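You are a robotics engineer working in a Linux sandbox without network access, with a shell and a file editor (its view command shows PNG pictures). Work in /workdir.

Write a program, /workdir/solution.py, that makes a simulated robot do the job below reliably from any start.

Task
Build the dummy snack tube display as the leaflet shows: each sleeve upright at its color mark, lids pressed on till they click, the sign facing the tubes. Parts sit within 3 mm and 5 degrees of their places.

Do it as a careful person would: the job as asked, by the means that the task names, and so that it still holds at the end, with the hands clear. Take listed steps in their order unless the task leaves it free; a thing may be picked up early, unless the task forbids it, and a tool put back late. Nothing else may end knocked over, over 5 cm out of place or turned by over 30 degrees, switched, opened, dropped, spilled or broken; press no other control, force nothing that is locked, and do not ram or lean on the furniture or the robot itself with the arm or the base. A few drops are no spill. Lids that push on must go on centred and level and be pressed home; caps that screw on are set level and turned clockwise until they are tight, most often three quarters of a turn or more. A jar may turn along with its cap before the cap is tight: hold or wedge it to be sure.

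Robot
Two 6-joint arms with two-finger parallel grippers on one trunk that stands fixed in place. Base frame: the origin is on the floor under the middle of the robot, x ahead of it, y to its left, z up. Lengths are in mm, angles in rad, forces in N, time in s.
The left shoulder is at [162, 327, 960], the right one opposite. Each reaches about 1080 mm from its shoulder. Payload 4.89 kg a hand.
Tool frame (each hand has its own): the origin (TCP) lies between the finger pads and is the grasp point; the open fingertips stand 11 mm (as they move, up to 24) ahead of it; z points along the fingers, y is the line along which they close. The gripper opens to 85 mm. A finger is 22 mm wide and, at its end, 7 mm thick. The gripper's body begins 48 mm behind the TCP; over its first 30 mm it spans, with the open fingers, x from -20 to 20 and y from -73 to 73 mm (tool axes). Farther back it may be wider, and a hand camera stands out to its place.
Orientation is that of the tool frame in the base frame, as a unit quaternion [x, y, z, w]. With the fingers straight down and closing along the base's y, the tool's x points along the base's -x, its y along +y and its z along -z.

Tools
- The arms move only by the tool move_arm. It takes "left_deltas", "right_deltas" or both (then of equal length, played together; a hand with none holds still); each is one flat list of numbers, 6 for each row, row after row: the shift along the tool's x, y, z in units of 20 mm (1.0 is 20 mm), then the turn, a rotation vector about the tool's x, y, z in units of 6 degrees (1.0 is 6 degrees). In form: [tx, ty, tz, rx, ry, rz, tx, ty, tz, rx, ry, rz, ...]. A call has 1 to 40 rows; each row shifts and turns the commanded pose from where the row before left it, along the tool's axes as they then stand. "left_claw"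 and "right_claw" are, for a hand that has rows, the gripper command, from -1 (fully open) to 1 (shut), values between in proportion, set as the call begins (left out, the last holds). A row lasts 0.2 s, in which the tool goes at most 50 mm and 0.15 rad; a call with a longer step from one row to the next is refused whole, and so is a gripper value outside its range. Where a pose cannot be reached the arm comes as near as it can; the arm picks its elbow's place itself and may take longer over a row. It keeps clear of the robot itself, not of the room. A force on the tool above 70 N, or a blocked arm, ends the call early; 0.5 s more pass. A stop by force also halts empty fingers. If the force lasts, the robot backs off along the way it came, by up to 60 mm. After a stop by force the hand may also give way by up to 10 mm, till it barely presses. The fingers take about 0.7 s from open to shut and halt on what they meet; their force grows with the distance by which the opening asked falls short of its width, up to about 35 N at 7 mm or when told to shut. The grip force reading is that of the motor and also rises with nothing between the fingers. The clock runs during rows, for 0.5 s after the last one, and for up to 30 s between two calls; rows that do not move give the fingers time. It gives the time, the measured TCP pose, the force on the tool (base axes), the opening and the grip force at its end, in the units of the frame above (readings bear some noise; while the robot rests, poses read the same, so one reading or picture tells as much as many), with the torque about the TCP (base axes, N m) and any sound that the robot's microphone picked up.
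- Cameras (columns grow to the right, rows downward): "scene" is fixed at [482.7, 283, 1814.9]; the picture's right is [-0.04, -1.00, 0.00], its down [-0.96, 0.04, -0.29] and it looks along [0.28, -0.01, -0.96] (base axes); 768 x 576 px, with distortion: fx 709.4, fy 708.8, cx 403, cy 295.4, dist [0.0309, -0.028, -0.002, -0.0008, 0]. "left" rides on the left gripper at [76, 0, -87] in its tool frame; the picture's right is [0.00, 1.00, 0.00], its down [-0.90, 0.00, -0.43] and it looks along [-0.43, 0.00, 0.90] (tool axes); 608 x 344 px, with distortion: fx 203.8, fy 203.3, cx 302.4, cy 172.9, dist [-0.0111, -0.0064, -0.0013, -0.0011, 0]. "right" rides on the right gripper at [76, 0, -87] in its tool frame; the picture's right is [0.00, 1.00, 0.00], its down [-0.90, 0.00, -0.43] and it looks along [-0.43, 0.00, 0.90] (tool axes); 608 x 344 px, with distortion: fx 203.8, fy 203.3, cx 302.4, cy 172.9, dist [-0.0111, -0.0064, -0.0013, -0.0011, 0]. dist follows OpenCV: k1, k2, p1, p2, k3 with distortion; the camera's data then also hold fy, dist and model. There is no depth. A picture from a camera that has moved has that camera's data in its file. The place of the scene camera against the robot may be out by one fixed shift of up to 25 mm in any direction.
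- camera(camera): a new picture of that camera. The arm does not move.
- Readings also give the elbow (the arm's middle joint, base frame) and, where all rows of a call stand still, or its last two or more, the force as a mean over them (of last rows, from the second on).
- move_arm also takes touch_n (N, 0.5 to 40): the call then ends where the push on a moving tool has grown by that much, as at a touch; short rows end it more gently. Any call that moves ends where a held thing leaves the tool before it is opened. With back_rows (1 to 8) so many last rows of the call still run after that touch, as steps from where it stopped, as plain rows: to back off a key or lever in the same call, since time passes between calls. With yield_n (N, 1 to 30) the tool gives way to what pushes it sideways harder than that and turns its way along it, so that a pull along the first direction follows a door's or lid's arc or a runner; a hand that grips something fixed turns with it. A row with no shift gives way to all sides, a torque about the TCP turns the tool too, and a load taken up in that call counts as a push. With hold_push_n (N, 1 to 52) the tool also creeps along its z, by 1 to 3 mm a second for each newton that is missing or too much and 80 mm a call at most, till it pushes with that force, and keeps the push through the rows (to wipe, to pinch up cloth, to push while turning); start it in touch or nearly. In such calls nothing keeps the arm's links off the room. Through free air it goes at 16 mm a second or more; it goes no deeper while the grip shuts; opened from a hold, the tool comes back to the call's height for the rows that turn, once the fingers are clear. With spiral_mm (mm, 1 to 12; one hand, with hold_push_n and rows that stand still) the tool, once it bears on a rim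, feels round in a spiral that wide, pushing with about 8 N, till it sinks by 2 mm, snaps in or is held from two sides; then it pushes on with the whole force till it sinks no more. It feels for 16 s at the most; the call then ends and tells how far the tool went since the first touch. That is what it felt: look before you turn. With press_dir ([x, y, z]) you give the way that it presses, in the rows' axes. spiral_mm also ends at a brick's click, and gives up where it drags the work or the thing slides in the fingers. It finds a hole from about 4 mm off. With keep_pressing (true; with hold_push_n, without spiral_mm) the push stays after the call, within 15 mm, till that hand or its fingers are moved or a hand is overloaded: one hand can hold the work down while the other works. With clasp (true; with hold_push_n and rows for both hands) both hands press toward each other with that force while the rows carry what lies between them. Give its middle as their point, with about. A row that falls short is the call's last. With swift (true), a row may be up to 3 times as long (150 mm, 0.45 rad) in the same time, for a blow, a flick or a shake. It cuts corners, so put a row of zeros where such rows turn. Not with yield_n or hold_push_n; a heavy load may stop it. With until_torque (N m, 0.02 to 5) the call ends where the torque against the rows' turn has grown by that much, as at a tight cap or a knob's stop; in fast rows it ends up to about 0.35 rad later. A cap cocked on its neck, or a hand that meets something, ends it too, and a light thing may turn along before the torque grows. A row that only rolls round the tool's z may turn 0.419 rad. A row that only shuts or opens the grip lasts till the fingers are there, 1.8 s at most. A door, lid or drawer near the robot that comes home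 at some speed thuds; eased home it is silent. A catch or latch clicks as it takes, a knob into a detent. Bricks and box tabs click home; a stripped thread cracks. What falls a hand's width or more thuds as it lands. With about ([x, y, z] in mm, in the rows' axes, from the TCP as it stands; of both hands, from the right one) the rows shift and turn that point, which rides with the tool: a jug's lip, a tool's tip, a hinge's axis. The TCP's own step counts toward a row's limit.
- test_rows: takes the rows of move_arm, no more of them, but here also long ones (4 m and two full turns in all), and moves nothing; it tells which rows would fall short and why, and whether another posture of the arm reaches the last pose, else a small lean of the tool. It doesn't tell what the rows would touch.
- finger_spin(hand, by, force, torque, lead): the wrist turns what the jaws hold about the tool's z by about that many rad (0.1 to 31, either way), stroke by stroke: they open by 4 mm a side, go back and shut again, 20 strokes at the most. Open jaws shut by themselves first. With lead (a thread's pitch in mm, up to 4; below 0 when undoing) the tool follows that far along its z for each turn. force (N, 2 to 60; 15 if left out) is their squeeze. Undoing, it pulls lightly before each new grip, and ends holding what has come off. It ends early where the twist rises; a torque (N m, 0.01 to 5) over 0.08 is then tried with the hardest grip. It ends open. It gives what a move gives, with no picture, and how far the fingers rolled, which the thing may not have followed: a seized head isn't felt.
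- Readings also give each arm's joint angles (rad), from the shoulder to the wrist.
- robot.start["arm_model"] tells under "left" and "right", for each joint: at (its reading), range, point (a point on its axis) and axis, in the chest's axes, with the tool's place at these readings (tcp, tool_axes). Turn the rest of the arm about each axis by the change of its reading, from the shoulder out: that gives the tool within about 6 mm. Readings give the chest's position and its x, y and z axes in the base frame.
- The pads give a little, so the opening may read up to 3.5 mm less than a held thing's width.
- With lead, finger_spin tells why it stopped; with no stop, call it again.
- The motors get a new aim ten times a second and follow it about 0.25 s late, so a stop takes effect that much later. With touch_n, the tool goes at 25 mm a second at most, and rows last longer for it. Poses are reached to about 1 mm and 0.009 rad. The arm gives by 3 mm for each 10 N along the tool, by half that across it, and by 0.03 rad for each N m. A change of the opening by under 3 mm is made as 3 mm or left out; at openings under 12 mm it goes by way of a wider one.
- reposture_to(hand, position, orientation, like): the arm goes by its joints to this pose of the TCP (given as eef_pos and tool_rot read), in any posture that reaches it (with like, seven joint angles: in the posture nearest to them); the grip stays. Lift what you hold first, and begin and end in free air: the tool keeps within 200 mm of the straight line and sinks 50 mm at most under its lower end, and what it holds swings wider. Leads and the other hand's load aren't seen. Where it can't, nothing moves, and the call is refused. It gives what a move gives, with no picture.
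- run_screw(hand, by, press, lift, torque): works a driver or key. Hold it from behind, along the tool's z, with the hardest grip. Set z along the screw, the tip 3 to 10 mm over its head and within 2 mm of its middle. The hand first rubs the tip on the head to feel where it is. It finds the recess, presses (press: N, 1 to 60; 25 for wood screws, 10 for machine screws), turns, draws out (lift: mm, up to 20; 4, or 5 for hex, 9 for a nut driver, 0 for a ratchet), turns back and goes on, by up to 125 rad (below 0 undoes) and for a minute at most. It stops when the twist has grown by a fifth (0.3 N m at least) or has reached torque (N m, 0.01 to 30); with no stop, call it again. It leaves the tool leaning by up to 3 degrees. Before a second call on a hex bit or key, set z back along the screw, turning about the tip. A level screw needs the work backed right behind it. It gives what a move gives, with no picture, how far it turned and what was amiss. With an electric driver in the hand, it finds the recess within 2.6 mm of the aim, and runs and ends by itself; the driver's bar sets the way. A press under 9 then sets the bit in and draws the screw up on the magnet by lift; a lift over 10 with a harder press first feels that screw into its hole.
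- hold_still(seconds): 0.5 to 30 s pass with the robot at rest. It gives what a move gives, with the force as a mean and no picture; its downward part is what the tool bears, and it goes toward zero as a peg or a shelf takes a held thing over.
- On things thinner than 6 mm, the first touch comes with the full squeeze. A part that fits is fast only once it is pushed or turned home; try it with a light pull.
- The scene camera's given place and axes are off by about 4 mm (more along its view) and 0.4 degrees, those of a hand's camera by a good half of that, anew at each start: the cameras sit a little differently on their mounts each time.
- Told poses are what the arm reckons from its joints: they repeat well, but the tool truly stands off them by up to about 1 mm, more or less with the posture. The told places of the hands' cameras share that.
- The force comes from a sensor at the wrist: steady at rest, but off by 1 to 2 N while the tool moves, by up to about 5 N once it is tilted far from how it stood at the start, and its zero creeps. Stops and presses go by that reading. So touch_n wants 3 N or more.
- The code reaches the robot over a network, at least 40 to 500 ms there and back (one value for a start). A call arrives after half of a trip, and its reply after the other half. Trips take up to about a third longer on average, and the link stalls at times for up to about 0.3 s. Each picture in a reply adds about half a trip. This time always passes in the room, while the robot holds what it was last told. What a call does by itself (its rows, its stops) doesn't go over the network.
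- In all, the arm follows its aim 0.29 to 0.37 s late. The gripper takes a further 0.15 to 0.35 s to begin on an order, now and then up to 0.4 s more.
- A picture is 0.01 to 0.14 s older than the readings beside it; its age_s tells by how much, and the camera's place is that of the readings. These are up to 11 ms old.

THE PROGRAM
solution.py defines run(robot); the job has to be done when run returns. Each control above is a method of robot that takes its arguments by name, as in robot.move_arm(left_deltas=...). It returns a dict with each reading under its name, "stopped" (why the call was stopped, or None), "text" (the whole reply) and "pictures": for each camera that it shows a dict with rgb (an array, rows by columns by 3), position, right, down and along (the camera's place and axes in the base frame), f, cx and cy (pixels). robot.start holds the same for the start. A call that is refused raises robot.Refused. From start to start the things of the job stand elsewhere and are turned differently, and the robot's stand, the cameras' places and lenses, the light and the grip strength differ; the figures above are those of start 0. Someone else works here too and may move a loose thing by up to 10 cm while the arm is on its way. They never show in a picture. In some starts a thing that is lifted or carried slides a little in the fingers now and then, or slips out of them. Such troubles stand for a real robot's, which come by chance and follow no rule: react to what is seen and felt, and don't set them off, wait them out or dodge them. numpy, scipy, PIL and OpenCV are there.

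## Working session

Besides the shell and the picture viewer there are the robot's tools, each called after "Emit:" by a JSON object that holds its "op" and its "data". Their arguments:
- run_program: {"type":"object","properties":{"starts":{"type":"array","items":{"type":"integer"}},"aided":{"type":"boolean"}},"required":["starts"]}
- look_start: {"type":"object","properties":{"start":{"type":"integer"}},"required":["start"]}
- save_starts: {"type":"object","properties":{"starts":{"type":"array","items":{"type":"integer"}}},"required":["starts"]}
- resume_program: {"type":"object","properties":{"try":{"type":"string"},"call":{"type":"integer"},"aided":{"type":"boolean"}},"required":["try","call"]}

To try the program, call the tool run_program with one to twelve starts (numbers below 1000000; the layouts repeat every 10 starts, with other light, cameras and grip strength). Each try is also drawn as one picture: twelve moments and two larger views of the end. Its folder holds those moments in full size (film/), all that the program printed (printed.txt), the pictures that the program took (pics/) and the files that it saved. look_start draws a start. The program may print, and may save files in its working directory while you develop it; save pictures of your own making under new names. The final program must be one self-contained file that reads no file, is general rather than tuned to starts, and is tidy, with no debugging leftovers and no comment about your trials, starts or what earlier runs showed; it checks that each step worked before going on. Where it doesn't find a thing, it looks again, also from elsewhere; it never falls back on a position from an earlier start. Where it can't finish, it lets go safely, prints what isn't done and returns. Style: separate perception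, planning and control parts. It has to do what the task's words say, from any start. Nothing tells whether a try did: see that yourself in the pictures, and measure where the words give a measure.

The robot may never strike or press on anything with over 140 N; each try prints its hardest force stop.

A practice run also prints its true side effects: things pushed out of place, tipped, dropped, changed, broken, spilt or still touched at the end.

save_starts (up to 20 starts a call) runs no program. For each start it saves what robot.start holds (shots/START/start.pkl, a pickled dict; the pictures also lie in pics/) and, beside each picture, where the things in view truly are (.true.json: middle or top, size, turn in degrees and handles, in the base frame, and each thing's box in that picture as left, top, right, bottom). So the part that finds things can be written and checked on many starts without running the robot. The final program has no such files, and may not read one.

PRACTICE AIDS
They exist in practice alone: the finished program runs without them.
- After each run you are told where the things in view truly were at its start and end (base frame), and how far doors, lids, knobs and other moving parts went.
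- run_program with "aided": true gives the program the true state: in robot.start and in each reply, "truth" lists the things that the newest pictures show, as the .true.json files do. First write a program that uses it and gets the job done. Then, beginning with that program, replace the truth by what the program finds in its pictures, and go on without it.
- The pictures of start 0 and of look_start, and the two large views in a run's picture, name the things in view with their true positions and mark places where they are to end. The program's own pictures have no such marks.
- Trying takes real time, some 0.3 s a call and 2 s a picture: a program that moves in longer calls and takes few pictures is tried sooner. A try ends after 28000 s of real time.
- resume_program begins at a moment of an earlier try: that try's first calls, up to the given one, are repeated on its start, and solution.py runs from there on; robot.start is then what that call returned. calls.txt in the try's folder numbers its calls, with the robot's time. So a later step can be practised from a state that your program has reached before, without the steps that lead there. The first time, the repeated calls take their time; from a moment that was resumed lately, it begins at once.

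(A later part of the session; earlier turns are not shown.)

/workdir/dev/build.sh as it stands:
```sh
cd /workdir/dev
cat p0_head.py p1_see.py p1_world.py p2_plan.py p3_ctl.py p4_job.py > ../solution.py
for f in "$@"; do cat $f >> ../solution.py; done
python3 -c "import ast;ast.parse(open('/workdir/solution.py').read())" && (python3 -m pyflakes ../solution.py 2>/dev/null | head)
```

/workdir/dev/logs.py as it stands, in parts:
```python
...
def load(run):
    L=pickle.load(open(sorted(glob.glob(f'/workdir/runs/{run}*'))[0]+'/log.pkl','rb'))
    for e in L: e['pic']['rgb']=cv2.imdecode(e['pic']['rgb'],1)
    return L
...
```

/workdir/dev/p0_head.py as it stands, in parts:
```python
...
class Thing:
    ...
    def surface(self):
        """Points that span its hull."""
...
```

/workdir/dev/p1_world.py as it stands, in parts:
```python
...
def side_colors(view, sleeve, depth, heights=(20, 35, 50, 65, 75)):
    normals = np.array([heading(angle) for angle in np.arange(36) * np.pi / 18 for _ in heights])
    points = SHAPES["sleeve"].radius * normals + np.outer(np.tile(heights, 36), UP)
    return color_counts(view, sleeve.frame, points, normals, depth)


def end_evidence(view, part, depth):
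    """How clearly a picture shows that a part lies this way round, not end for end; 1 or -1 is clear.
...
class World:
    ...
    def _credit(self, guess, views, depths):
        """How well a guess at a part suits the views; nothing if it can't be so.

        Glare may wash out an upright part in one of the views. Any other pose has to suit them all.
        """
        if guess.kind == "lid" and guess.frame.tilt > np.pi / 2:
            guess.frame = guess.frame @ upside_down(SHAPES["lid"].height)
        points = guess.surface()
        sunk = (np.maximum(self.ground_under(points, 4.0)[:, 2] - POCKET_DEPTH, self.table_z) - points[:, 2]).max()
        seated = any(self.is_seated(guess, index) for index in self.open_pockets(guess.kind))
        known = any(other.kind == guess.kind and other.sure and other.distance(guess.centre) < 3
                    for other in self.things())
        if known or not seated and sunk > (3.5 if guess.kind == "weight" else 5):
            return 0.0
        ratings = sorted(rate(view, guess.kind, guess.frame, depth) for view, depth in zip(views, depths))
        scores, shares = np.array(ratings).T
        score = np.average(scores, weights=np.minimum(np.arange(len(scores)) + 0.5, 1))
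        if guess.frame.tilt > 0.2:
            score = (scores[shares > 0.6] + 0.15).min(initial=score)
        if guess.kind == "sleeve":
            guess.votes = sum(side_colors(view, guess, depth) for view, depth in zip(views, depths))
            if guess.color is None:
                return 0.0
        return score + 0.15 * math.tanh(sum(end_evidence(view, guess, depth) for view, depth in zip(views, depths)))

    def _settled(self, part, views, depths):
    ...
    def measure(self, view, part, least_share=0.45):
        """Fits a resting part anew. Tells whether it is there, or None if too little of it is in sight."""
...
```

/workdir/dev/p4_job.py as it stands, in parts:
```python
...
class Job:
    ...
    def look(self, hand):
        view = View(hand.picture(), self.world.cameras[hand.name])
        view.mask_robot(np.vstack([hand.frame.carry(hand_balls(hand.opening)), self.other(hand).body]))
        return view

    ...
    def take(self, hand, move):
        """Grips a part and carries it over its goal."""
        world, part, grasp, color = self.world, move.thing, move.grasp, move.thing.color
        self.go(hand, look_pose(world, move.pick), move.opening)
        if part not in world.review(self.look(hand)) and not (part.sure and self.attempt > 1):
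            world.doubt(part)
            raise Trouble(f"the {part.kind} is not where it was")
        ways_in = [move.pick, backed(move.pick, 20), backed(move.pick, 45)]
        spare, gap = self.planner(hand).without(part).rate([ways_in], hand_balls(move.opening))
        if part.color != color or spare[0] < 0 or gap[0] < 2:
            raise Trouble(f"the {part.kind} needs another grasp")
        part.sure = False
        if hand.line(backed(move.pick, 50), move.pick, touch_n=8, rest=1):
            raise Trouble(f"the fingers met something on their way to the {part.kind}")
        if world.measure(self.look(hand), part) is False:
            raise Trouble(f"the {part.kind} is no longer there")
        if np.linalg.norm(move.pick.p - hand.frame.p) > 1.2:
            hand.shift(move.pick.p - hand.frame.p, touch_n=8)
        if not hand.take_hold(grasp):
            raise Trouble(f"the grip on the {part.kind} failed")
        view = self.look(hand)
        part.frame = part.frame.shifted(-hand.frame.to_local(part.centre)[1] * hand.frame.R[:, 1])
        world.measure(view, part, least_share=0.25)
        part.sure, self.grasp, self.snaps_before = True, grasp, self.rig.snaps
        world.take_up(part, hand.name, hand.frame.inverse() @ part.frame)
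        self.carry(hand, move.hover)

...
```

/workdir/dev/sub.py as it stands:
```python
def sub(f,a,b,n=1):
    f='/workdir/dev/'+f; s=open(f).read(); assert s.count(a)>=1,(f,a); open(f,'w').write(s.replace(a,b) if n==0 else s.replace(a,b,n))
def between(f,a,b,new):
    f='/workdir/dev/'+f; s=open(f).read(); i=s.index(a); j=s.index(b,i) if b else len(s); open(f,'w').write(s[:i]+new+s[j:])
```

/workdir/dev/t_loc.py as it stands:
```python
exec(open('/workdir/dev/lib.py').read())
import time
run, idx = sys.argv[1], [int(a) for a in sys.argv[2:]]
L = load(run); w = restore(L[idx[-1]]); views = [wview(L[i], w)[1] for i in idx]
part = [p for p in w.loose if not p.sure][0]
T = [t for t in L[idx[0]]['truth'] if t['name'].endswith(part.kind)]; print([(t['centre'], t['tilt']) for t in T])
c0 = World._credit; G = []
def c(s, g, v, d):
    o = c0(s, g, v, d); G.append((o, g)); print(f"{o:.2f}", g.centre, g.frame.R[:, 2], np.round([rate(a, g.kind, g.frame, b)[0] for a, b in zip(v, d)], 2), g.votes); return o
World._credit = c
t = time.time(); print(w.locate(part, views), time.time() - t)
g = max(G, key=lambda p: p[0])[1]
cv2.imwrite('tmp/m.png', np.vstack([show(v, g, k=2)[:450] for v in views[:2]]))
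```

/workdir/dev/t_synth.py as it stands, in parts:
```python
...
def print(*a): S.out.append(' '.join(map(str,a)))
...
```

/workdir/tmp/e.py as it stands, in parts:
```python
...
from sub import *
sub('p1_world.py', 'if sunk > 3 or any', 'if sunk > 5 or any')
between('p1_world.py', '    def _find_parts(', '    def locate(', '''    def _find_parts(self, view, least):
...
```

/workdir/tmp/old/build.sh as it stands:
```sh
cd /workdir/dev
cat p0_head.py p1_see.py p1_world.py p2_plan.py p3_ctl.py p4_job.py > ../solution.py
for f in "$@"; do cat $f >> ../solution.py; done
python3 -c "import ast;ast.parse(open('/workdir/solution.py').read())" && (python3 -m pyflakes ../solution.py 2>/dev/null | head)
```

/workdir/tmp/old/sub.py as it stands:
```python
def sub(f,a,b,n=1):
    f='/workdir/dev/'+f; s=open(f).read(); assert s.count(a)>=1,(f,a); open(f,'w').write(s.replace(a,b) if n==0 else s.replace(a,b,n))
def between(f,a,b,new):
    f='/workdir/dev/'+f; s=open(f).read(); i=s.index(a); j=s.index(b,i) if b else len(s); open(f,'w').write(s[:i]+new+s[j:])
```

View /workdir/tmp/m.png

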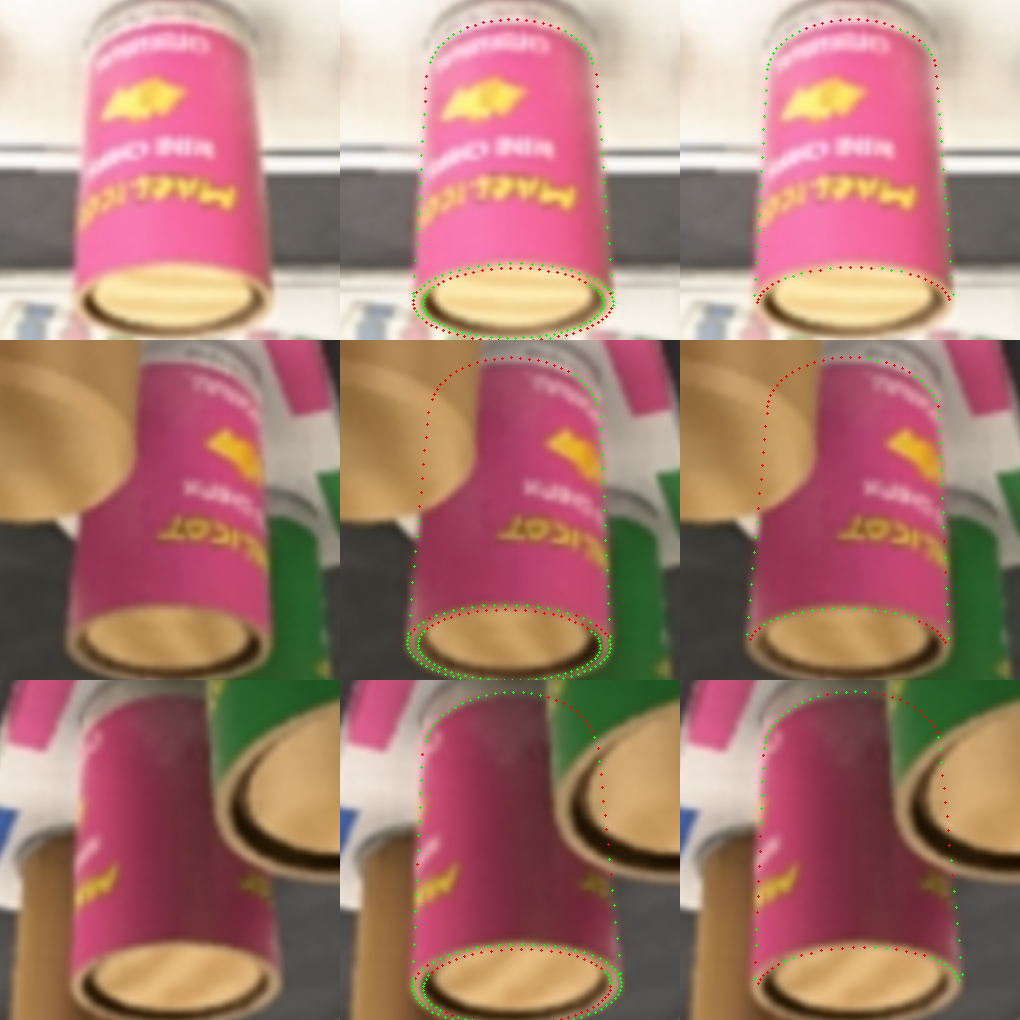

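```bash
cd /workdir/dev; python3 - <<'E'
from sub import *
sub('p1_world.py','''        Glare may wash out an upright part in one of the views. Any other pose has to suit them all.
        """
''','''        Glare may wash out an upright part in one of the views. Any other pose has to suit them all.
        A seated sleeve shows less of its bore's edge, as the core fills that.
        """
''')
sub('p1_world.py','''        points = guess.surface()
        sunk =''','''        if guess.kind == "sleeve":
            guess.votes = sum(side_colors(view, guess, depth) for view, depth in zip(views, depths))
            if guess.color is None:
                return 0.0
        points = guess.surface()
        sunk =''')
sub('p1_world.py','''        if guess.kind == "sleeve":
            guess.votes = sum(side_colors(view, guess, depth) for view, depth in zip(views, depths))
            if guess.color is None:
                return 0.0
        return score + 0.15 * math.tanh(sum(end_evidence(view, guess, depth) for view, depth in zip(views, depths)))
''','''        ends = math.tanh(sum(end_evidence(view, guess, depth) for view, depth in zip(views, depths)))
        return score + 0.15 * ends + 0.2 * (seated and guess.kind == "sleeve")
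''')
sub('p4_job.py','''        if world.measure(self.look(hand), part) is False:
''','''        if world.measure(self.look(hand), part) is False and (part.upright or self.attempt < 1):
''')
E
python3 t_loc.py 058_start273 137 138 139 | tail -16; ls /workdir/tmp/*locs* ; (python3 t_locs.py > /workdir/tmp/locs_new.txt 2>&1 &) ; ls -t /workdir/tmp | head -20
```

```text
[([837.0, 533.0, 810.0], 0), ([836.0, 446.0, 810.0], 0), ([690.0, 585.0, 783.0], 0)]
0.80 [836.2  446.75 810.97] [-0. -0.  1.] [0.42 0.42 0.49] [  0. 137.   0.]
0.17 [836.23 446.88 810.82] [ 0.    0.01 -1.  ] [0.37 0.25 0.31] [  0. 120.   0.]
-0.05 [833.42 359.87 810.44] [ 0.05 -0.02  1.  ] [0.   0.   0.03] [ 0. 18.  0.]
0.20 [835.81 360.76 811.02] [-0.02 -0.01 -1.  ] [0.21 0.   0.13] [ 0. 24.  0.]
0.00 [836.5  444.78 791.82] [-0.01  0.04  1.  ] [0.36 0.25 0.24] [  0. 117.   0.]
0.00 [835.11 445.51 790.95] [-0.02 -0.03 -1.  ] [0.24 0.18 0.37] [ 0. 76.  0.]
0.30 [853.79 449.71 804.24] [-0.97 -0.18 -0.15] [ 0.33 -0.    0.27] [  0. 117.   0.]
-0.01 [854.18 449.58 803.93] [0.97 0.17 0.14] [0.29 0.   0.07] [ 0. 91.  0.]
0.54 [826.68 446.57 810.6 ] [0.12 0.   0.99] [0.41 0.34 0.41] [  7. 132.   0.]
0.05 [829.74 446.85 807.98] [-0.07  0.01 -1.  ] [0.26 0.13 0.16] [ 4. 90.  0.]
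0.27 [796.01 444.85 772.37] [0.98 0.01 0.21] [0.23 0.06 0.04] [ 0. 94.  0.]
-0.12 [796.25 445.2  772.02] [-0.98 -0.04 -0.2 ] [ 0.07  0.   -0.  ] [ 0. 71.  0.]
0.75 [836.67 446.87 817.81] [ 0.02 -0.   -1.  ] [0.63 0.45 0.73] [  0. 169.   0.]
-0.08 [836.26 446.75 819.58] [-0.01 -0.01  1.  ] [ 0.04 -0.    0.11] [  0. 168.   0.]
True 12.51349663734436
/workdir/tmp/locs.pkl
/workdir/tmp/locs0.txt
/workdir/tmp/locs1.txt
locs_new.txt
m.png
hs2.txt
sgn_new.txt
sgn_old.txt
old
sg.pkl
b.png
a.png
synth2.txt
gone.pkl
sgn1.txt
synth1.txt
slips.txt
locs.pkl
locs1.txt
locs0.txt
e.py
t.txt
held.pkl
```

```bash
cd /workdir/dev; python3 - <<'E'
from sub import *
sub('p4_job.py','''is False and (part.upright or self.attempt < 1):
''','''is False and part.upright:
''')
E
sleep 560; wc -l /workdir/tmp/locs_new.txt /workdir/tmp/locs1.txt
```

```text
   84 /workdir/tmp/locs_new.txt
  121 /workdir/tmp/locs1.txt
  205 total
```

```bash
sleep 270; cd /workdir/tmp; wc -l locs_new.txt; for f in locs1.txt locs_new.txt; do awk '{print $4}' $f | sort | uniq -c | tr '\n' ' '; echo; done; python3 - <<'E'
a=[l.split() for l in open('/workdir/tmp/locs1.txt')]; b=[l.split() for l in open('/workdir/tmp/locs_new.txt')]
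for x,y in zip(a,b):
    if x[3]!=y[3] or ('stacked' in x)!=('stacked' in y): print(' '.join(x)); print('   ->',' '.join(y))
E
```

```text
136 locs_new.txt
     13 gone     108 ok 
      8 NEAR      13 gone     115 ok 
```

```bash
cd /workdir/tmp; grep NEAR locs_new.txt; pgrep -f t_locs | wc -l; python3 -c "
import pickle; print(len(pickle.load(open('locs.pkl','rb'))))"; grep NEAR locs0.txt | head
```

```text
126 037_start46 lid NEAR 0.83 0.90/1.0 0.82/1.0 0.71/1.0 err[ 0.5 -0.9  0.1] t26/154  4s
127 037_start46 lid NEAR 0.90 0.90/1.0 0.90/1.0 0.87/1.0 err[ 1.  -0.7 -0.3] t0/180  3s
128 037_start46 lid NEAR 0.90 0.91/1.0 0.89/1.0 0.88/1.0 err[ 0.6 -0.4 -0.3] t0/180  3s
129 037_start46 lid NEAR 0.89 0.90/1.0 0.89/1.0 0.87/1.0 err[ 1.1 -0.6 -0.3] t0/180  3s
130 037_start46 lid NEAR 0.90 0.90/1.0 0.89/1.0 0.90/1.0 err[ 0.7 -0.2 -0.3] t0/180  3s
131 037_start46 lid NEAR 0.88 0.89/1.0 0.89/1.0 0.86/1.0 err[ 1.2 -0.8 -0.3] t0/180  3s
132 037_start46 lid NEAR 0.88 0.90/1.0 0.87/1.0 0.87/1.0 err[ 1.  -0.6 -0.3] t0/180  3s
133 037_start46 lid NEAR 0.90 0.91/1.0 0.89/1.0 0.88/1.0 err[ 0.8 -0.3 -0.3] t0/180  3s
3
181
86 036_start51 core NEAR 0.88 0.87/0.7 0.84/0.7 0.91/0.7 err[ 1.  -1.4  4.4] t91/90  6s
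87 036_start51 core NEAR 0.85 0.84/0.7 0.85/0.7 0.86/0.7 err[ 0.9 -1.2  3.9] t91/90  5s
89 036_start51 core NEAR 0.65 0.53/1.0 0.74/0.7 0.62/0.6 err[-0.6 -3.3  3.3] t95/90  6s
```

```bash
cd /workdir/dev; cat x_fault.py; sh build.sh dbg.py x_fault.py; python3 lint.py; tar czf ../bak/dev_059.tgz *.py *.sh 2>/dev/null || tar czf bak/dev_059.tgz *.py *.sh; ls ../bak bak 2>/dev/null
```

```text
FAULT = dict(weight=0.25, core=0.35, sleeve=0.35, lid=0.3, sign=0.0); FSEED = 1
_carry0 = Job.carry
def _carry(job, hand, hover):
    if not hasattr(D, 'rng'):
        D.rng = np.random.default_rng(FSEED + int(job.rig.robot.start['pictures']['scene']['f'] * 1000)); D.faults = 0
    kind = job.world.held.kind
    if D.rng.random() > FAULT[kind] * (1 if job.attempt == 0 else 0.3) or D.faults >= 5:
        return _carry0(job, hand, hover)
    D.faults += 1
    world, planner, (lift, grasp) = job.world, job.planner(hand), job.lift(hand)
    way = carrying_way(planner, world.held, grasp, lift, hover)
    if way is None: raise Trouble("there is no way")
    hand.line(lift, step=7.0)
    frames = planner.frames_along(way, 22.0); k = int(D.rng.random() * len(frames))
    if k: hand.follow(frames[:k])
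    hand.follow(frames[k:k + 3], opening=grasp.width + 5)
    hand.grip(grasp.width - grasp.squeeze)
    raise Lost(f"FAULT {kind} at {k}/{len(frames)} z {(hand.frame @ world.grip).p[2] - 740:.0f}")
Job.carry = _carry
long way 39
3055 lines; over 120: 24 max 368
../bak:
dev_043.tgz
dev_049.tgz
dev_051.tgz
dev_053.tgz
dev_056.tgz
dev_059.tgz
```

Emit:
{"op": "run_program", "data": {"starts": [280,281,282,283,284,285,286,287,288,289], "aided": true}}

```text
start 280: the program ran to its end; ended at 1009 s after 455 calls; force stops 0; side effects: none; picture: runs/059_start280/film.png
truly, at the start (base frame, mm): display stand middle [809.0, 293.0, 751.0], turned -88.0 degrees; ballast weight middle [704.0, 99.0, 754.0], turned -179.0 degrees; wooden core middle [752.0, 489.0, 781.0], turned -59.0 degrees; green sleeve middle [754.0, 579.0, 783.0], turned 65.0 degrees; ballast weight middle [944.0, 350.0, 754.0], turned -56.0 degrees; wooden core middle [664.0, 391.0, 781.0], turned 46.0 degrees; pink sleeve middle [843.0, 582.0, 783.0], turned 11.0 degrees; ballast weight middle [680.0, 253.0, 754.0], turned 141.0 degrees; wooden core middle [870.0, 480.0, 781.0], turned 95.0 degrees; blue sleeve middle [668.0, 620.0, 783.0], turned -111.0 degrees; display sign middle [830.0, -108.0, 835.0], turned -162.0 degrees; tube lid middle [673.0, -7.0, 747.0], turned 149.0 degrees; tube lid middle [857.0, 92.0, 747.0], turned 74.0 degrees; tube lid middle [975.0, 64.0, 747.0], turned 166.0 degrees; sign rest middle [829.0, -105.0, 750.0], turned -72.0 degrees
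truly, at the end (base frame, mm): display stand middle [809.0, 293.0, 751.0], turned -88.0 degrees; ballast weight middle [798.0, 205.0, 772.0], turned -179.0 degrees; green sleeve middle [792.0, 380.0, 810.0], turned -52.0 degrees; ballast weight middle [792.0, 380.0, 772.0], turned -83.0 degrees; pink sleeve middle [795.0, 292.0, 810.0], turned 71.0 degrees; ballast weight middle [795.0, 293.0, 772.0], turned 141.0 degrees; blue sleeve middle [799.0, 205.0, 810.0], turned -112.0 degrees; display sign middle [854.0, 296.0, 836.0], turned -88.0 degrees; tube lid middle [792.0, 380.0, 848.0], turned 149.0 degrees; tube lid middle [795.0, 292.0, 848.0], turned 75.0 degrees; tube lid middle [799.0, 205.0, 848.0], turned 127.0 degrees
adding a weight: FAULT weight at 6/10 z 35
setting a weight upright: FAULT weight at 3/11 z 42
adding a core: FAULT core at 3/16 z 63
adding a sleeve: FAULT sleeve at 14/19 z 150
The display is built.
t=1009 cpu=182 pics=177

start 281: the program ran to its end; ended at 2607 s after 757 calls; force stops 0; side effects: tubes blue on the floor; picture: runs/059_start281/film.png
truly, at the start (base frame, mm): display stand middle [766.0, 323.0, 751.0], turned 139.0 degrees; ballast weight middle [652.0, 117.0, 754.0], turned -93.0 degrees; wooden core middle [744.0, 671.0, 781.0], turned 74.0 degrees; green sleeve middle [775.0, 570.0, 783.0], turned 13.0 degrees; ballast weight middle [967.0, 257.0, 754.0], turned 4.0 degrees; wooden core middle [856.0, 672.0, 781.0], turned 107.0 degrees; pink sleeve middle [954.0, 567.0, 783.0], turned 56.0 degrees; ballast weight middle [981.0, 132.0, 754.0], turned 146.0 degrees; wooden core middle [981.0, 396.0, 781.0], turned 44.0 degrees; blue sleeve middle [690.0, 515.0, 783.0], turned 151.0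 degrees; display sign middle [877.0, -129.0, 835.0], turned -172.0 degrees; tube lid middle [745.0, -54.0, 747.0], turned 19.0 degrees; tube lid middle [800.0, 105.0, 747.0], turned -21.0 degrees; tube lid middle [882.0, 6.0, 747.0], turned -92.0 degrees
truly, at the end (base frame, mm): display stand middle [766.0, 323.0, 751.0], turned 139.0 degrees; ballast weight middle [840.0, 277.0, 772.0], turned -93.0 degrees; wooden core middle [711.0, 390.0, 808.0], turned 75.0 degrees; green sleeve middle [775.0, 570.0, 783.0], turned 13.0 degrees; ballast weight middle [775.0, 334.0, 772.0], turned 5.0 degrees; wooden core middle [840.0, 277.0, 808.0], turned 117.0 degrees; pink sleeve middle [954.0, 567.0, 783.0], turned 56.0 degrees; ballast weight middle [710.0, 391.0, 772.0], turned 150.0 degrees; wooden core middle [776.0, 334.0, 808.0], turned 44.0 degrees; blue sleeve middle [153.0, 417.0, 26.0], turned 90.0 degrees; display sign middle [877.0, -129.0, 835.0], turned -172.0 degrees; tube lid middle [745.0, -54.0, 747.0], turned 19.0 degrees; tube lid middle [800.0, 105.0, 747.0], turned -21.0 degrees; tube lid middle [882.0, 6.0, 747.0], turned -92.0 degrees
adding a weight: FAULT weight at 0/11 z 45
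adding a weight: FAULT weight at 13/27 z 20
adding a sleeve: FAULT sleeve at 7/25 z 20
Not done: sleeve 1, sleeve 2, sleeve 3, lid 1, lid 2, lid 3, the press on lid 1, the press on lid 2, the press on lid 3, the sign.
t=2607 cpu=884 pics=351

start 282: the program ran to its end; ended at 1091 s after 471 calls; force stops 0; side effects: none; picture: runs/059_start282/film.png
truly, at the start (base frame, mm): display stand middle [820.0, 306.0, 751.0], turned -90.0 degrees; ballast weight middle [956.0, 229.0, 754.0], turned 6.0 degrees; wooden core middle [711.0, 684.0, 781.0], turned 75.0 degrees; green sleeve middle [788.0, 551.0, 783.0], turned -105.0 degrees; ballast weight middle [670.0, 169.0, 754.0], turned -35.0 degrees; wooden core middle [972.0, 438.0, 781.0], turned -61.0 degrees; pink sleeve middle [967.0, 556.0, 783.0], turned -126.0 degrees; ballast weight middle [924.0, 116.0, 754.0], turned 13.0 degrees; wooden core middle [710.0, 444.0, 781.0], turned 36.0 degrees; blue sleeve middle [678.0, 566.0, 783.0], turned 159.0 degrees; display sign middle [772.0, -129.0, 835.0], turned -150.0 degrees; tube lid middle [667.0, -6.0, 747.0], turned 3.0 degrees; tube lid middle [771.0, 86.0, 747.0], turned -99.0 degrees; tube lid middle [933.0, -35.0, 747.0], turned 97.0 degrees; mold panel middle [818.0, -443.0, 773.0], turned 0.0 degrees; mold panel middle [818.0, -479.0, 773.0], turned 0.0 degrees
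truly, at the end (base frame, mm): display stand middle [820.0, 306.0, 751.0], turned -90.0 degrees; ballast weight middle [807.0, 306.0, 772.0], turned 6.0 degrees; green sleeve middle [807.0, 393.0, 810.0], turned -136.0 degrees; pink sleeve middle [806.0, 306.0, 810.0], turned -112.0 degrees; ballast weight middle [806.0, 219.0, 772.0], turned 12.0 degrees; blue sleeve middle [806.0, 219.0, 810.0], turned 159.0 degrees; display sign middle [866.0, 306.0, 836.0], turned -90.0 degrees; tube lid middle [806.0, 219.0, 848.0], turned 2.0 degrees; tube lid middle [806.0, 306.0, 848.0], turned -98.0 degrees; tube lid middle [807.0, 393.0, 848.0], turned 67.0 degrees
adding a core: FAULT core at 11/12 z 77
adding a core: FAULT core at 2/15 z 40
adding a sleeve: FAULT sleeve at 1/22 z 19
The display is built.
t=1091 cpu=130 pics=185

start 283: the program ran to its end; ended at 4438 s after 1673 calls; force stops 0; side effects: none; picture: runs/059_start283/film.png
truly, at the start (base frame, mm): display stand middle [851.0, 446.0, 751.0], turned -91.0 degrees; ballast weight middle [656.0, 307.0, 754.0], turned 160.0 degrees; wooden core middle [972.0, 466.0, 781.0], turned 116.0 degrees; green sleeve middle [710.0, 441.0, 783.0], turned 141.0 degrees; ballast weight middle [756.0, 173.0, 754.0], turned -173.0 degrees; wooden core middle [973.0, 265.0, 781.0], turned -42.0 degrees; pink sleeve middle [856.0, 688.0, 783.0], turned -175.0 degrees; ballast weight middle [909.0, 168.0, 754.0], turned 94.0 degrees; wooden core middle [986.0, 665.0, 781.0], turned -162.0 degrees; blue sleeve middle [690.0, 585.0, 783.0], turned -99.0 degrees; display sign middle [796.0, -123.0, 835.0], turned -146.0 degrees; tube lid middle [700.0, 14.0, 747.0], turned -34.0 degrees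; tube lid middle [823.0, 87.0, 747.0], turned -166.0 degrees; tube lid middle [998.0, 71.0, 747.0], turned 53.0 degrees; sign rest middle [795.0, -120.0, 750.0], turned -56.0 degrees
truly, at the end (base frame, mm): display stand middle [851.0, 446.0, 751.0], turned -91.0 degrees; ballast weight middle [837.0, 446.0, 772.0], turned 159.0 degrees; wooden core middle [838.0, 446.0, 808.0], turned 117.0 degrees; green sleeve middle [710.0, 441.0, 783.0], turned 141.0 degrees; ballast weight middle [838.0, 533.0, 772.0], turned -173.0 degrees; wooden core middle [676.0, 271.0, 781.0], turned 133.0 degrees; pink sleeve middle [856.0, 688.0, 783.0], turned -175.0 degrees; ballast weight middle [846.0, 323.0, 777.0], turned 126.0 degrees; wooden core middle [837.0, 533.0, 808.0], turned 138.0 degrees; blue sleeve middle [690.0, 585.0, 783.0], turned -99.0 degrees; display sign middle [796.0, -123.0, 835.0], turned -146.0 degrees; tube lid middle [700.0, 14.0, 747.0], turned -34.0 degrees; tube lid middle [823.0, 87.0, 747.0], turned -166.0 degrees; tube lid middle [998.0, 71.0, 747.0], turned 53.0 degrees
adding a weight: FAULT weight at 1/12 z 35
adding a weight: FAULT weight at 7/11 z 38
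setting a weight upright: the weight is not where it was
setting a weight upright: the weight is not where it was
setting a weight upright: the grip on the weight failed
setting a weight upright: the weight is not where it was
setting a weight upright: the weight is not where it was
adding a core: the core doesn't go home
adding a core: the core is not where it was
adding a core: the core doesn't go home
putting a core aside: FAULT core at 8/15 z 33
adding a core: the core doesn't go home
adding a core: the core doesn't go home
adding a core: the core doesn't go home
adding a core: the core doesn't go home
adding a core: the core doesn't go home
adding a core: the core doesn't go home
adding a core: the core doesn't go home
adding a core: the core doesn't go home
adding a core: the core doesn't go home
putting a core aside: FAULT core at 6/13 z 48
setting a core upright: FAULT core at 3/17 z 35
Not done: core 3, sleeve 1, sleeve 2, sleeve 3, lid 1, lid 2, lid 3, the press on lid 1, the press on lid 2, the press on lid 3, the sign.
t=4438 cpu=1712 pics=682

start 284: the program ran to its end; ended at 1244 s after 516 calls; force stops 0; side effects: none; picture: runs/059_start284/film.png
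truly, at the start (base frame, mm): display stand middle [847.0, 307.0, 751.0], turned -68.0 degrees; ballast weight middle [649.0, 112.0, 754.0], turned -71.0 degrees; wooden core middle [666.0, 577.0, 781.0], turned 133.0 degrees; green sleeve middle [862.0, 606.0, 783.0], turned 169.0 degrees; ballast weight middle [671.0, 280.0, 754.0], turned 72.0 degrees; wooden core middle [687.0, 428.0, 781.0], turned -167.0 degrees; pink sleeve middle [969.0, 567.0, 783.0], turned 15.0 degrees; ballast weight middle [992.0, 2.0, 754.0], turned -50.0 degrees; wooden core middle [884.0, 501.0, 781.0], turned 166.0 degrees; blue sleeve middle [693.0, 665.0, 783.0], turned -46.0 degrees; display sign middle [916.0, -115.0, 835.0], turned -150.0 degrees; tube lid middle [768.0, 102.0, 747.0], turned -73.0 degrees; tube lid middle [707.0, -15.0, 747.0], turned 174.0 degrees; tube lid middle [892.0, 10.0, 747.0], turned 164.0 degrees
truly, at the end (base frame, mm): display stand middle [848.0, 307.0, 751.0], turned -68.0 degrees; ballast weight middle [868.0, 221.0, 772.0], turned -43.0 degrees; green sleeve middle [802.0, 383.0, 810.0], turned 138.0 degrees; ballast weight middle [835.0, 301.0, 772.0], turned 72.0 degrees; pink sleeve middle [836.0, 301.0, 810.0], turned 5.0 degrees; ballast weight middle [802.0, 383.0, 772.0], turned -50.0 degrees; blue sleeve middle [868.0, 221.0, 810.0], turned -46.0 degrees; display sign middle [889.0, 324.0, 836.0], turned -68.0 degrees; tube lid middle [836.0, 301.0, 848.0], turned -72.0 degrees; tube lid middle [802.0, 383.0, 848.0], turned 175.0 degrees; tube lid middle [868.0, 221.0, 848.0], turned 155.0 degrees
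adding a weight: the weight is no longer there
adding a weight: FAULT weight at 5/14 z 40
adding a core: FAULT core at 18/20 z 78
adding a core: FAULT core at 12/14 z 78
adding a sleeve: FAULT sleeve at 14/18 z 146
adding a lid: stopped in row 5 (left hand): the held thing left the tool; the commanded pose is now the measured one
The display is built.
t=1244 cpu=220 pics=197

start 285: the program ran to its end; ended at 1250 s after 521 calls; force stops 0; side effects: none; picture: runs/059_start285/film.png
truly, at the start (base frame, mm): display stand middle [824.0, 328.0, 751.0], turned 148.0 degrees; ballast weight middle [671.0, 129.0, 754.0], turned -96.0 degrees; wooden core middle [762.0, 520.0, 781.0], turned 113.0 degrees; green sleeve middle [760.0, 611.0, 783.0], turned 25.0 degrees; ballast weight middle [800.0, 138.0, 754.0], turned -56.0 degrees; wooden core middle [990.0, 556.0, 781.0], turned -38.0 degrees; pink sleeve middle [869.0, 546.0, 783.0], turned -87.0 degrees; ballast weight middle [968.0, 114.0, 754.0], turned -166.0 degrees; wooden core middle [829.0, 689.0, 781.0], turned 178.0 degrees; blue sleeve middle [687.0, 717.0, 783.0], turned -11.0 degrees; display sign middle [825.0, -119.0, 835.0], turned -164.0 degrees; tube lid middle [700.0, -27.0, 747.0], turned -20.0 degrees; tube lid middle [864.0, 47.0, 747.0], turned 97.0 degrees; tube lid middle [973.0, -12.0, 747.0], turned 40.0 degrees; sign rest middle [824.0, -116.0, 750.0], turned -74.0 degrees
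truly, at the end (base frame, mm): display stand middle [824.0, 328.0, 751.0], turned 148.0 degrees; ballast weight middle [757.0, 385.0, 772.0], turned -96.0 degrees; green sleeve middle [906.0, 294.0, 810.0], turned 109.0 degrees; pink sleeve middle [830.0, 341.0, 810.0], turned -49.0 degrees; ballast weight middle [906.0, 294.0, 772.0], turned -166.0 degrees; blue sleeve middle [757.0, 385.0, 810.0], turned -11.0 degrees; display sign middle [801.0, 289.0, 836.0], turned 148.0 degrees; tube lid middle [757.0, 385.0, 848.0], turned -20.0 degrees; tube lid middle [830.0, 341.0, 848.0], turned 97.0 degrees; tube lid middle [906.0, 294.0, 848.0], turned 47.0 degrees
adding a weight: FAULT weight at 0/12 z 31
adding a sleeve: FAULT sleeve at 6/18 z 59
adding a sleeve: FAULT sleeve at 17/27 z 105
adding a lid: FAULT lid at 9/21 z 77
The display is built.
t=1250 cpu=192 pics=202

start 286: the program ran to its end; ended at 1349 s after 556 calls; force stops 0; side effects: none; picture: runs/059_start286/film.png
truly, at the start (base frame, mm): display stand middle [811.0, 315.0, 751.0], turned -96.0 degrees; ballast weight middle [741.0, 103.0, 754.0], turned 85.0 degrees; wooden core middle [688.0, 439.0, 781.0], turned 8.0 degrees; green sleeve middle [883.0, 671.0, 783.0], turned 86.0 degrees; ballast weight middle [668.0, 287.0, 754.0], turned -87.0 degrees; wooden core middle [787.0, 562.0, 781.0], turned -103.0 degrees; pink sleeve middle [869.0, 553.0, 783.0], turned 1.0 degrees; ballast weight middle [951.0, 268.0, 754.0], turned -89.0 degrees; wooden core middle [970.0, 517.0, 781.0], turned -147.0 degrees; blue sleeve middle [687.0, 550.0, 783.0], turned -56.0 degrees; display sign middle [775.0, -130.0, 835.0], turned 157.0 degrees; tube lid middle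 [678.0, -18.0, 747.0], turned 162.0 degrees; tube lid middle [805.0, 21.0, 747.0], turned -95.0 degrees; tube lid middle [913.0, 104.0, 747.0], turned -164.0 degrees; sign rest middle [776.0, -128.0, 750.0], turned -113.0 degrees
truly, at the end (base frame, mm): display stand middle [811.0, 315.0, 751.0], turned -96.0 degrees; ballast weight middle [806.0, 402.0, 772.0], turned 74.0 degrees; green sleeve middle [806.0, 402.0, 810.0], turned 80.0 degrees; ballast weight middle [797.0, 317.0, 772.0], turned -86.0 degrees; pink sleeve middle [797.0, 316.0, 810.0], turned 1.0 degrees; ballast weight middle [789.0, 230.0, 772.0], turned -80.0 degrees; blue sleeve middle [788.0, 230.0, 810.0], turned -56.0 degrees; display sign middle [856.0, 310.0, 836.0], turned -96.0 degrees; tube lid middle [806.0, 402.0, 848.0], turned 171.0 degrees; tube lid middle [788.0, 230.0, 848.0], turned -117.0 degrees; tube lid middle [797.0, 316.0, 848.0], turned -167.0 degrees
adding a weight: the weight is no longer there
adding a weight: FAULT weight at 3/25 z 21
adding a core: FAULT core at 5/11 z 85
adding a core: FAULT core at 6/24 z 34
adding a sleeve: stopped in row 7 (left hand): the held thing left the tool; the commanded pose is now the measured one
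adding a lid: FAULT lid at 15/24 z 113
setting a lid upright: stopped in row 16 (left hand): the held thing left the tool; the commanded pose is now the measured one
adding a lid: FAULT lid at 11/16 z 132
The display is built.
t=1349 cpu=184 pics=213

start 287: the program ran to its end; ended at 1382 s after 531 calls; force stops 0; side effects: none; picture: runs/059_start287/film.png
truly, at the start (base frame, mm): display stand middle [849.0, -453.0, 751.0], turned -98.0 degrees; ballast weight middle [751.0, -673.0, 754.0], turned 38.0 degrees; wooden core middle [608.0, -425.0, 781.0], turned 50.0 degrees; green sleeve middle [1053.0, -161.0, 783.0], turned 81.0 degrees; ballast weight middle [709.0, -306.0, 754.0], turned -92.0 degrees; wooden core middle [789.0, -208.0, 781.0], turned 12.0 degrees; pink sleeve middle [938.0, -234.0, 783.0], turned -98.0 degrees; ballast weight middle [475.0, -781.0, 754.0], turned -132.0 degrees; wooden core middle [1079.0, -256.0, 781.0], turned 105.0 degrees; blue sleeve middle [890.0, -134.0, 783.0], turned -68.0 degrees; display sign middle [510.0, -690.0, 835.0], turned 137.0 degrees; tube lid middle [542.0, -522.0, 747.0], turned -70.0 degrees; tube lid middle [632.0, -603.0, 747.0], turned 138.0 degrees; tube lid middle [786.0, -767.0, 747.0], turned 162.0 degrees; sign rest middle [512.0, -687.0, 750.0], turned -133.0 degrees
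truly, at the end (base frame, mm): display stand middle [849.0, -453.0, 751.0], turned -98.0 degrees; ballast weight middle [824.0, -538.0, 772.0], turned 37.0 degrees; green sleeve middle [849.0, -365.0, 810.0], turned 140.0 degrees; pink sleeve middle [836.0, -451.0, 810.0], turned 179.0 degrees; ballast weight middle [848.0, -365.0, 772.0], turned -94.0 degrees; blue sleeve middle [823.0, -538.0, 810.0], turned -68.0 degrees; display sign middle [894.0, -461.0, 836.0], turned -98.0 degrees; tube lid middle [823.0, -538.0, 848.0], turned -68.0 degrees; tube lid middle [836.0, -451.0, 848.0], turned 138.0 degrees; tube lid middle [849.0, -365.0, 848.0], turned 163.0 degrees; sign rest middle [512.0, -687.0, 750.0], turned -133.0 degrees; mold panel middle [316.0, -911.0, 773.0], turned -45.0 degrees
setting a weight upright: the weight is not where it was
adding a weight: FAULT weight at 3/50 z 144
adding a weight: FAULT weight at 2/40 z 39
adding a sleeve: FAULT sleeve at 5/17 z 111
adding a lid: FAULT lid at 8/21 z 60
The display is built.
t=1382 cpu=336 pics=207

start 288: the program ran to its end; ended at 867 s after 368 calls; force stops 0; side effects: none; picture: runs/059_start288/film.png
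truly, at the start (base frame, mm): display stand middle [752.0, -418.0, 751.0], turned -133.0 degrees; ballast weight middle [657.0, -275.0, 754.0], turned -65.0 degrees; wooden core middle [823.0, -139.0, 781.0], turned 82.0 degrees; green sleeve middle [900.0, -195.0, 783.0], turned -89.0 degrees; ballast weight middle [617.0, -358.0, 754.0], turned -62.0 degrees; wooden core middle [867.0, -456.0, 781.0], turned 143.0 degrees; pink sleeve middle [926.0, -300.0, 783.0], turned 150.0 degrees; ballast weight middle [684.0, -633.0, 754.0], turned -21.0 degrees; wooden core middle [995.0, -360.0, 781.0], turned -9.0 degrees; blue sleeve middle [1014.0, -103.0, 783.0], turned -94.0 degrees; display sign middle [447.0, -695.0, 835.0], turned 126.0 degrees; tube lid middle [468.0, -528.0, 747.0], turned 131.0 degrees; tube lid middle [530.0, -457.0, 747.0], turned 41.0 degrees; tube lid middle [592.0, -703.0, 747.0], turned -92.0 degrees; sign rest middle [449.0, -693.0, 750.0], turned -144.0 degrees
truly, at the end (base frame, mm): display stand middle [752.0, -418.0, 751.0], turned -133.0 degrees; ballast weight middle [801.0, -345.0, 772.0], turned -65.0 degrees; green sleeve middle [801.0, -345.0, 810.0], turned -89.0 degrees; ballast weight middle [742.0, -409.0, 772.0], turned -62.0 degrees; pink sleeve middle [741.0, -409.0, 810.0], turned 139.0 degrees; ballast weight middle [683.0, -473.0, 772.0], turned -20.0 degrees; blue sleeve middle [683.0, -472.0, 810.0], turned -93.0 degrees; display sign middle [784.0, -449.0, 836.0], turned -133.0 degrees; tube lid middle [683.0, -472.0, 848.0], turned 131.0 degrees; tube lid middle [741.0, -409.0, 848.0], turned 42.0 degrees; tube lid middle [801.0, -345.0, 848.0], turned -125.0 degrees; sign rest middle [449.0, -693.0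, 750.0], turned -144.0 degrees; mold panel middle [281.0, -876.0, 773.0], turned -45.0 degrees; mold panel middle [255.0, -902.0, 773.0], turned -45.0 degrees
adding a lid: FAULT lid at 14/31 z 20
The display is built.
t=867 cpu=77 pics=140

start 289: the program ran to its end; ended at 1227 s after 502 calls; force stops 0; side effects: none; picture: runs/059_start289/film.png
truly, at the start (base frame, mm): display stand middle [845.0, 323.0, 751.0], turned 18.0 degrees; ballast weight middle [762.0, 106.0, 754.0], turned 88.0 degrees; wooden core middle [651.0, 690.0, 781.0], turned 162.0 degrees; green sleeve middle [764.0, 606.0, 783.0], turned 9.0 degrees; ballast weight middle [939.0, 98.0, 754.0], turned -85.0 degrees; wooden core middle [893.0, 515.0, 781.0], turned -138.0 degrees; pink sleeve middle [915.0, 658.0, 783.0], turned -120.0 degrees; ballast weight middle [946.0, -83.0, 754.0], turned 174.0 degrees; wooden core middle [658.0, 463.0, 781.0], turned 4.0 degrees; blue sleeve middle [661.0, 543.0, 783.0], turned 143.0 degrees; display sign middle [768.0, -104.0, 835.0], turned -169.0 degrees; tube lid middle [649.0, -1.0, 747.0], turned -68.0 degrees; tube lid middle [778.0, 1.0, 747.0], turned 179.0 degrees; tube lid middle [923.0, -2.0, 747.0], turned 171.0 degrees; sign rest middle [767.0, -101.0, 750.0], turned -79.0 degrees
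truly, at the end (base frame, mm): display stand middle [845.0, 323.0, 751.0], turned 18.0 degrees; ballast weight middle [850.0, 310.0, 772.0], turned 88.0 degrees; green sleeve middle [767.0, 283.0, 810.0], turned -23.0 degrees; ballast weight middle [932.0, 337.0, 772.0], turned -82.0 degrees; pink sleeve middle [850.0, 310.0, 810.0], turned 69.0 degrees; ballast weight middle [767.0, 283.0, 772.0], turned 174.0 degrees; blue sleeve middle [932.0, 337.0, 810.0], turned 145.0 degrees; display sign middle [830.0, 366.0, 836.0], turned 18.0 degrees; tube lid middle [932.0, 337.0, 848.0], turned -68.0 degrees; tube lid middle [850.0, 310.0, 848.0], turned 179.0 degrees; tube lid middle [767.0, 283.0, 848.0], turned -180.0 degrees
adding a weight: FAULT weight at 3/14 z 26
adding a sleeve: FAULT sleeve at 22/25 z 141
adding a sleeve: FAULT sleeve at 10/16 z 173
adding a sleeve: FAULT sleeve at 10/20 z 136
The display is built.
t=1227 cpu=213 pics=195
```

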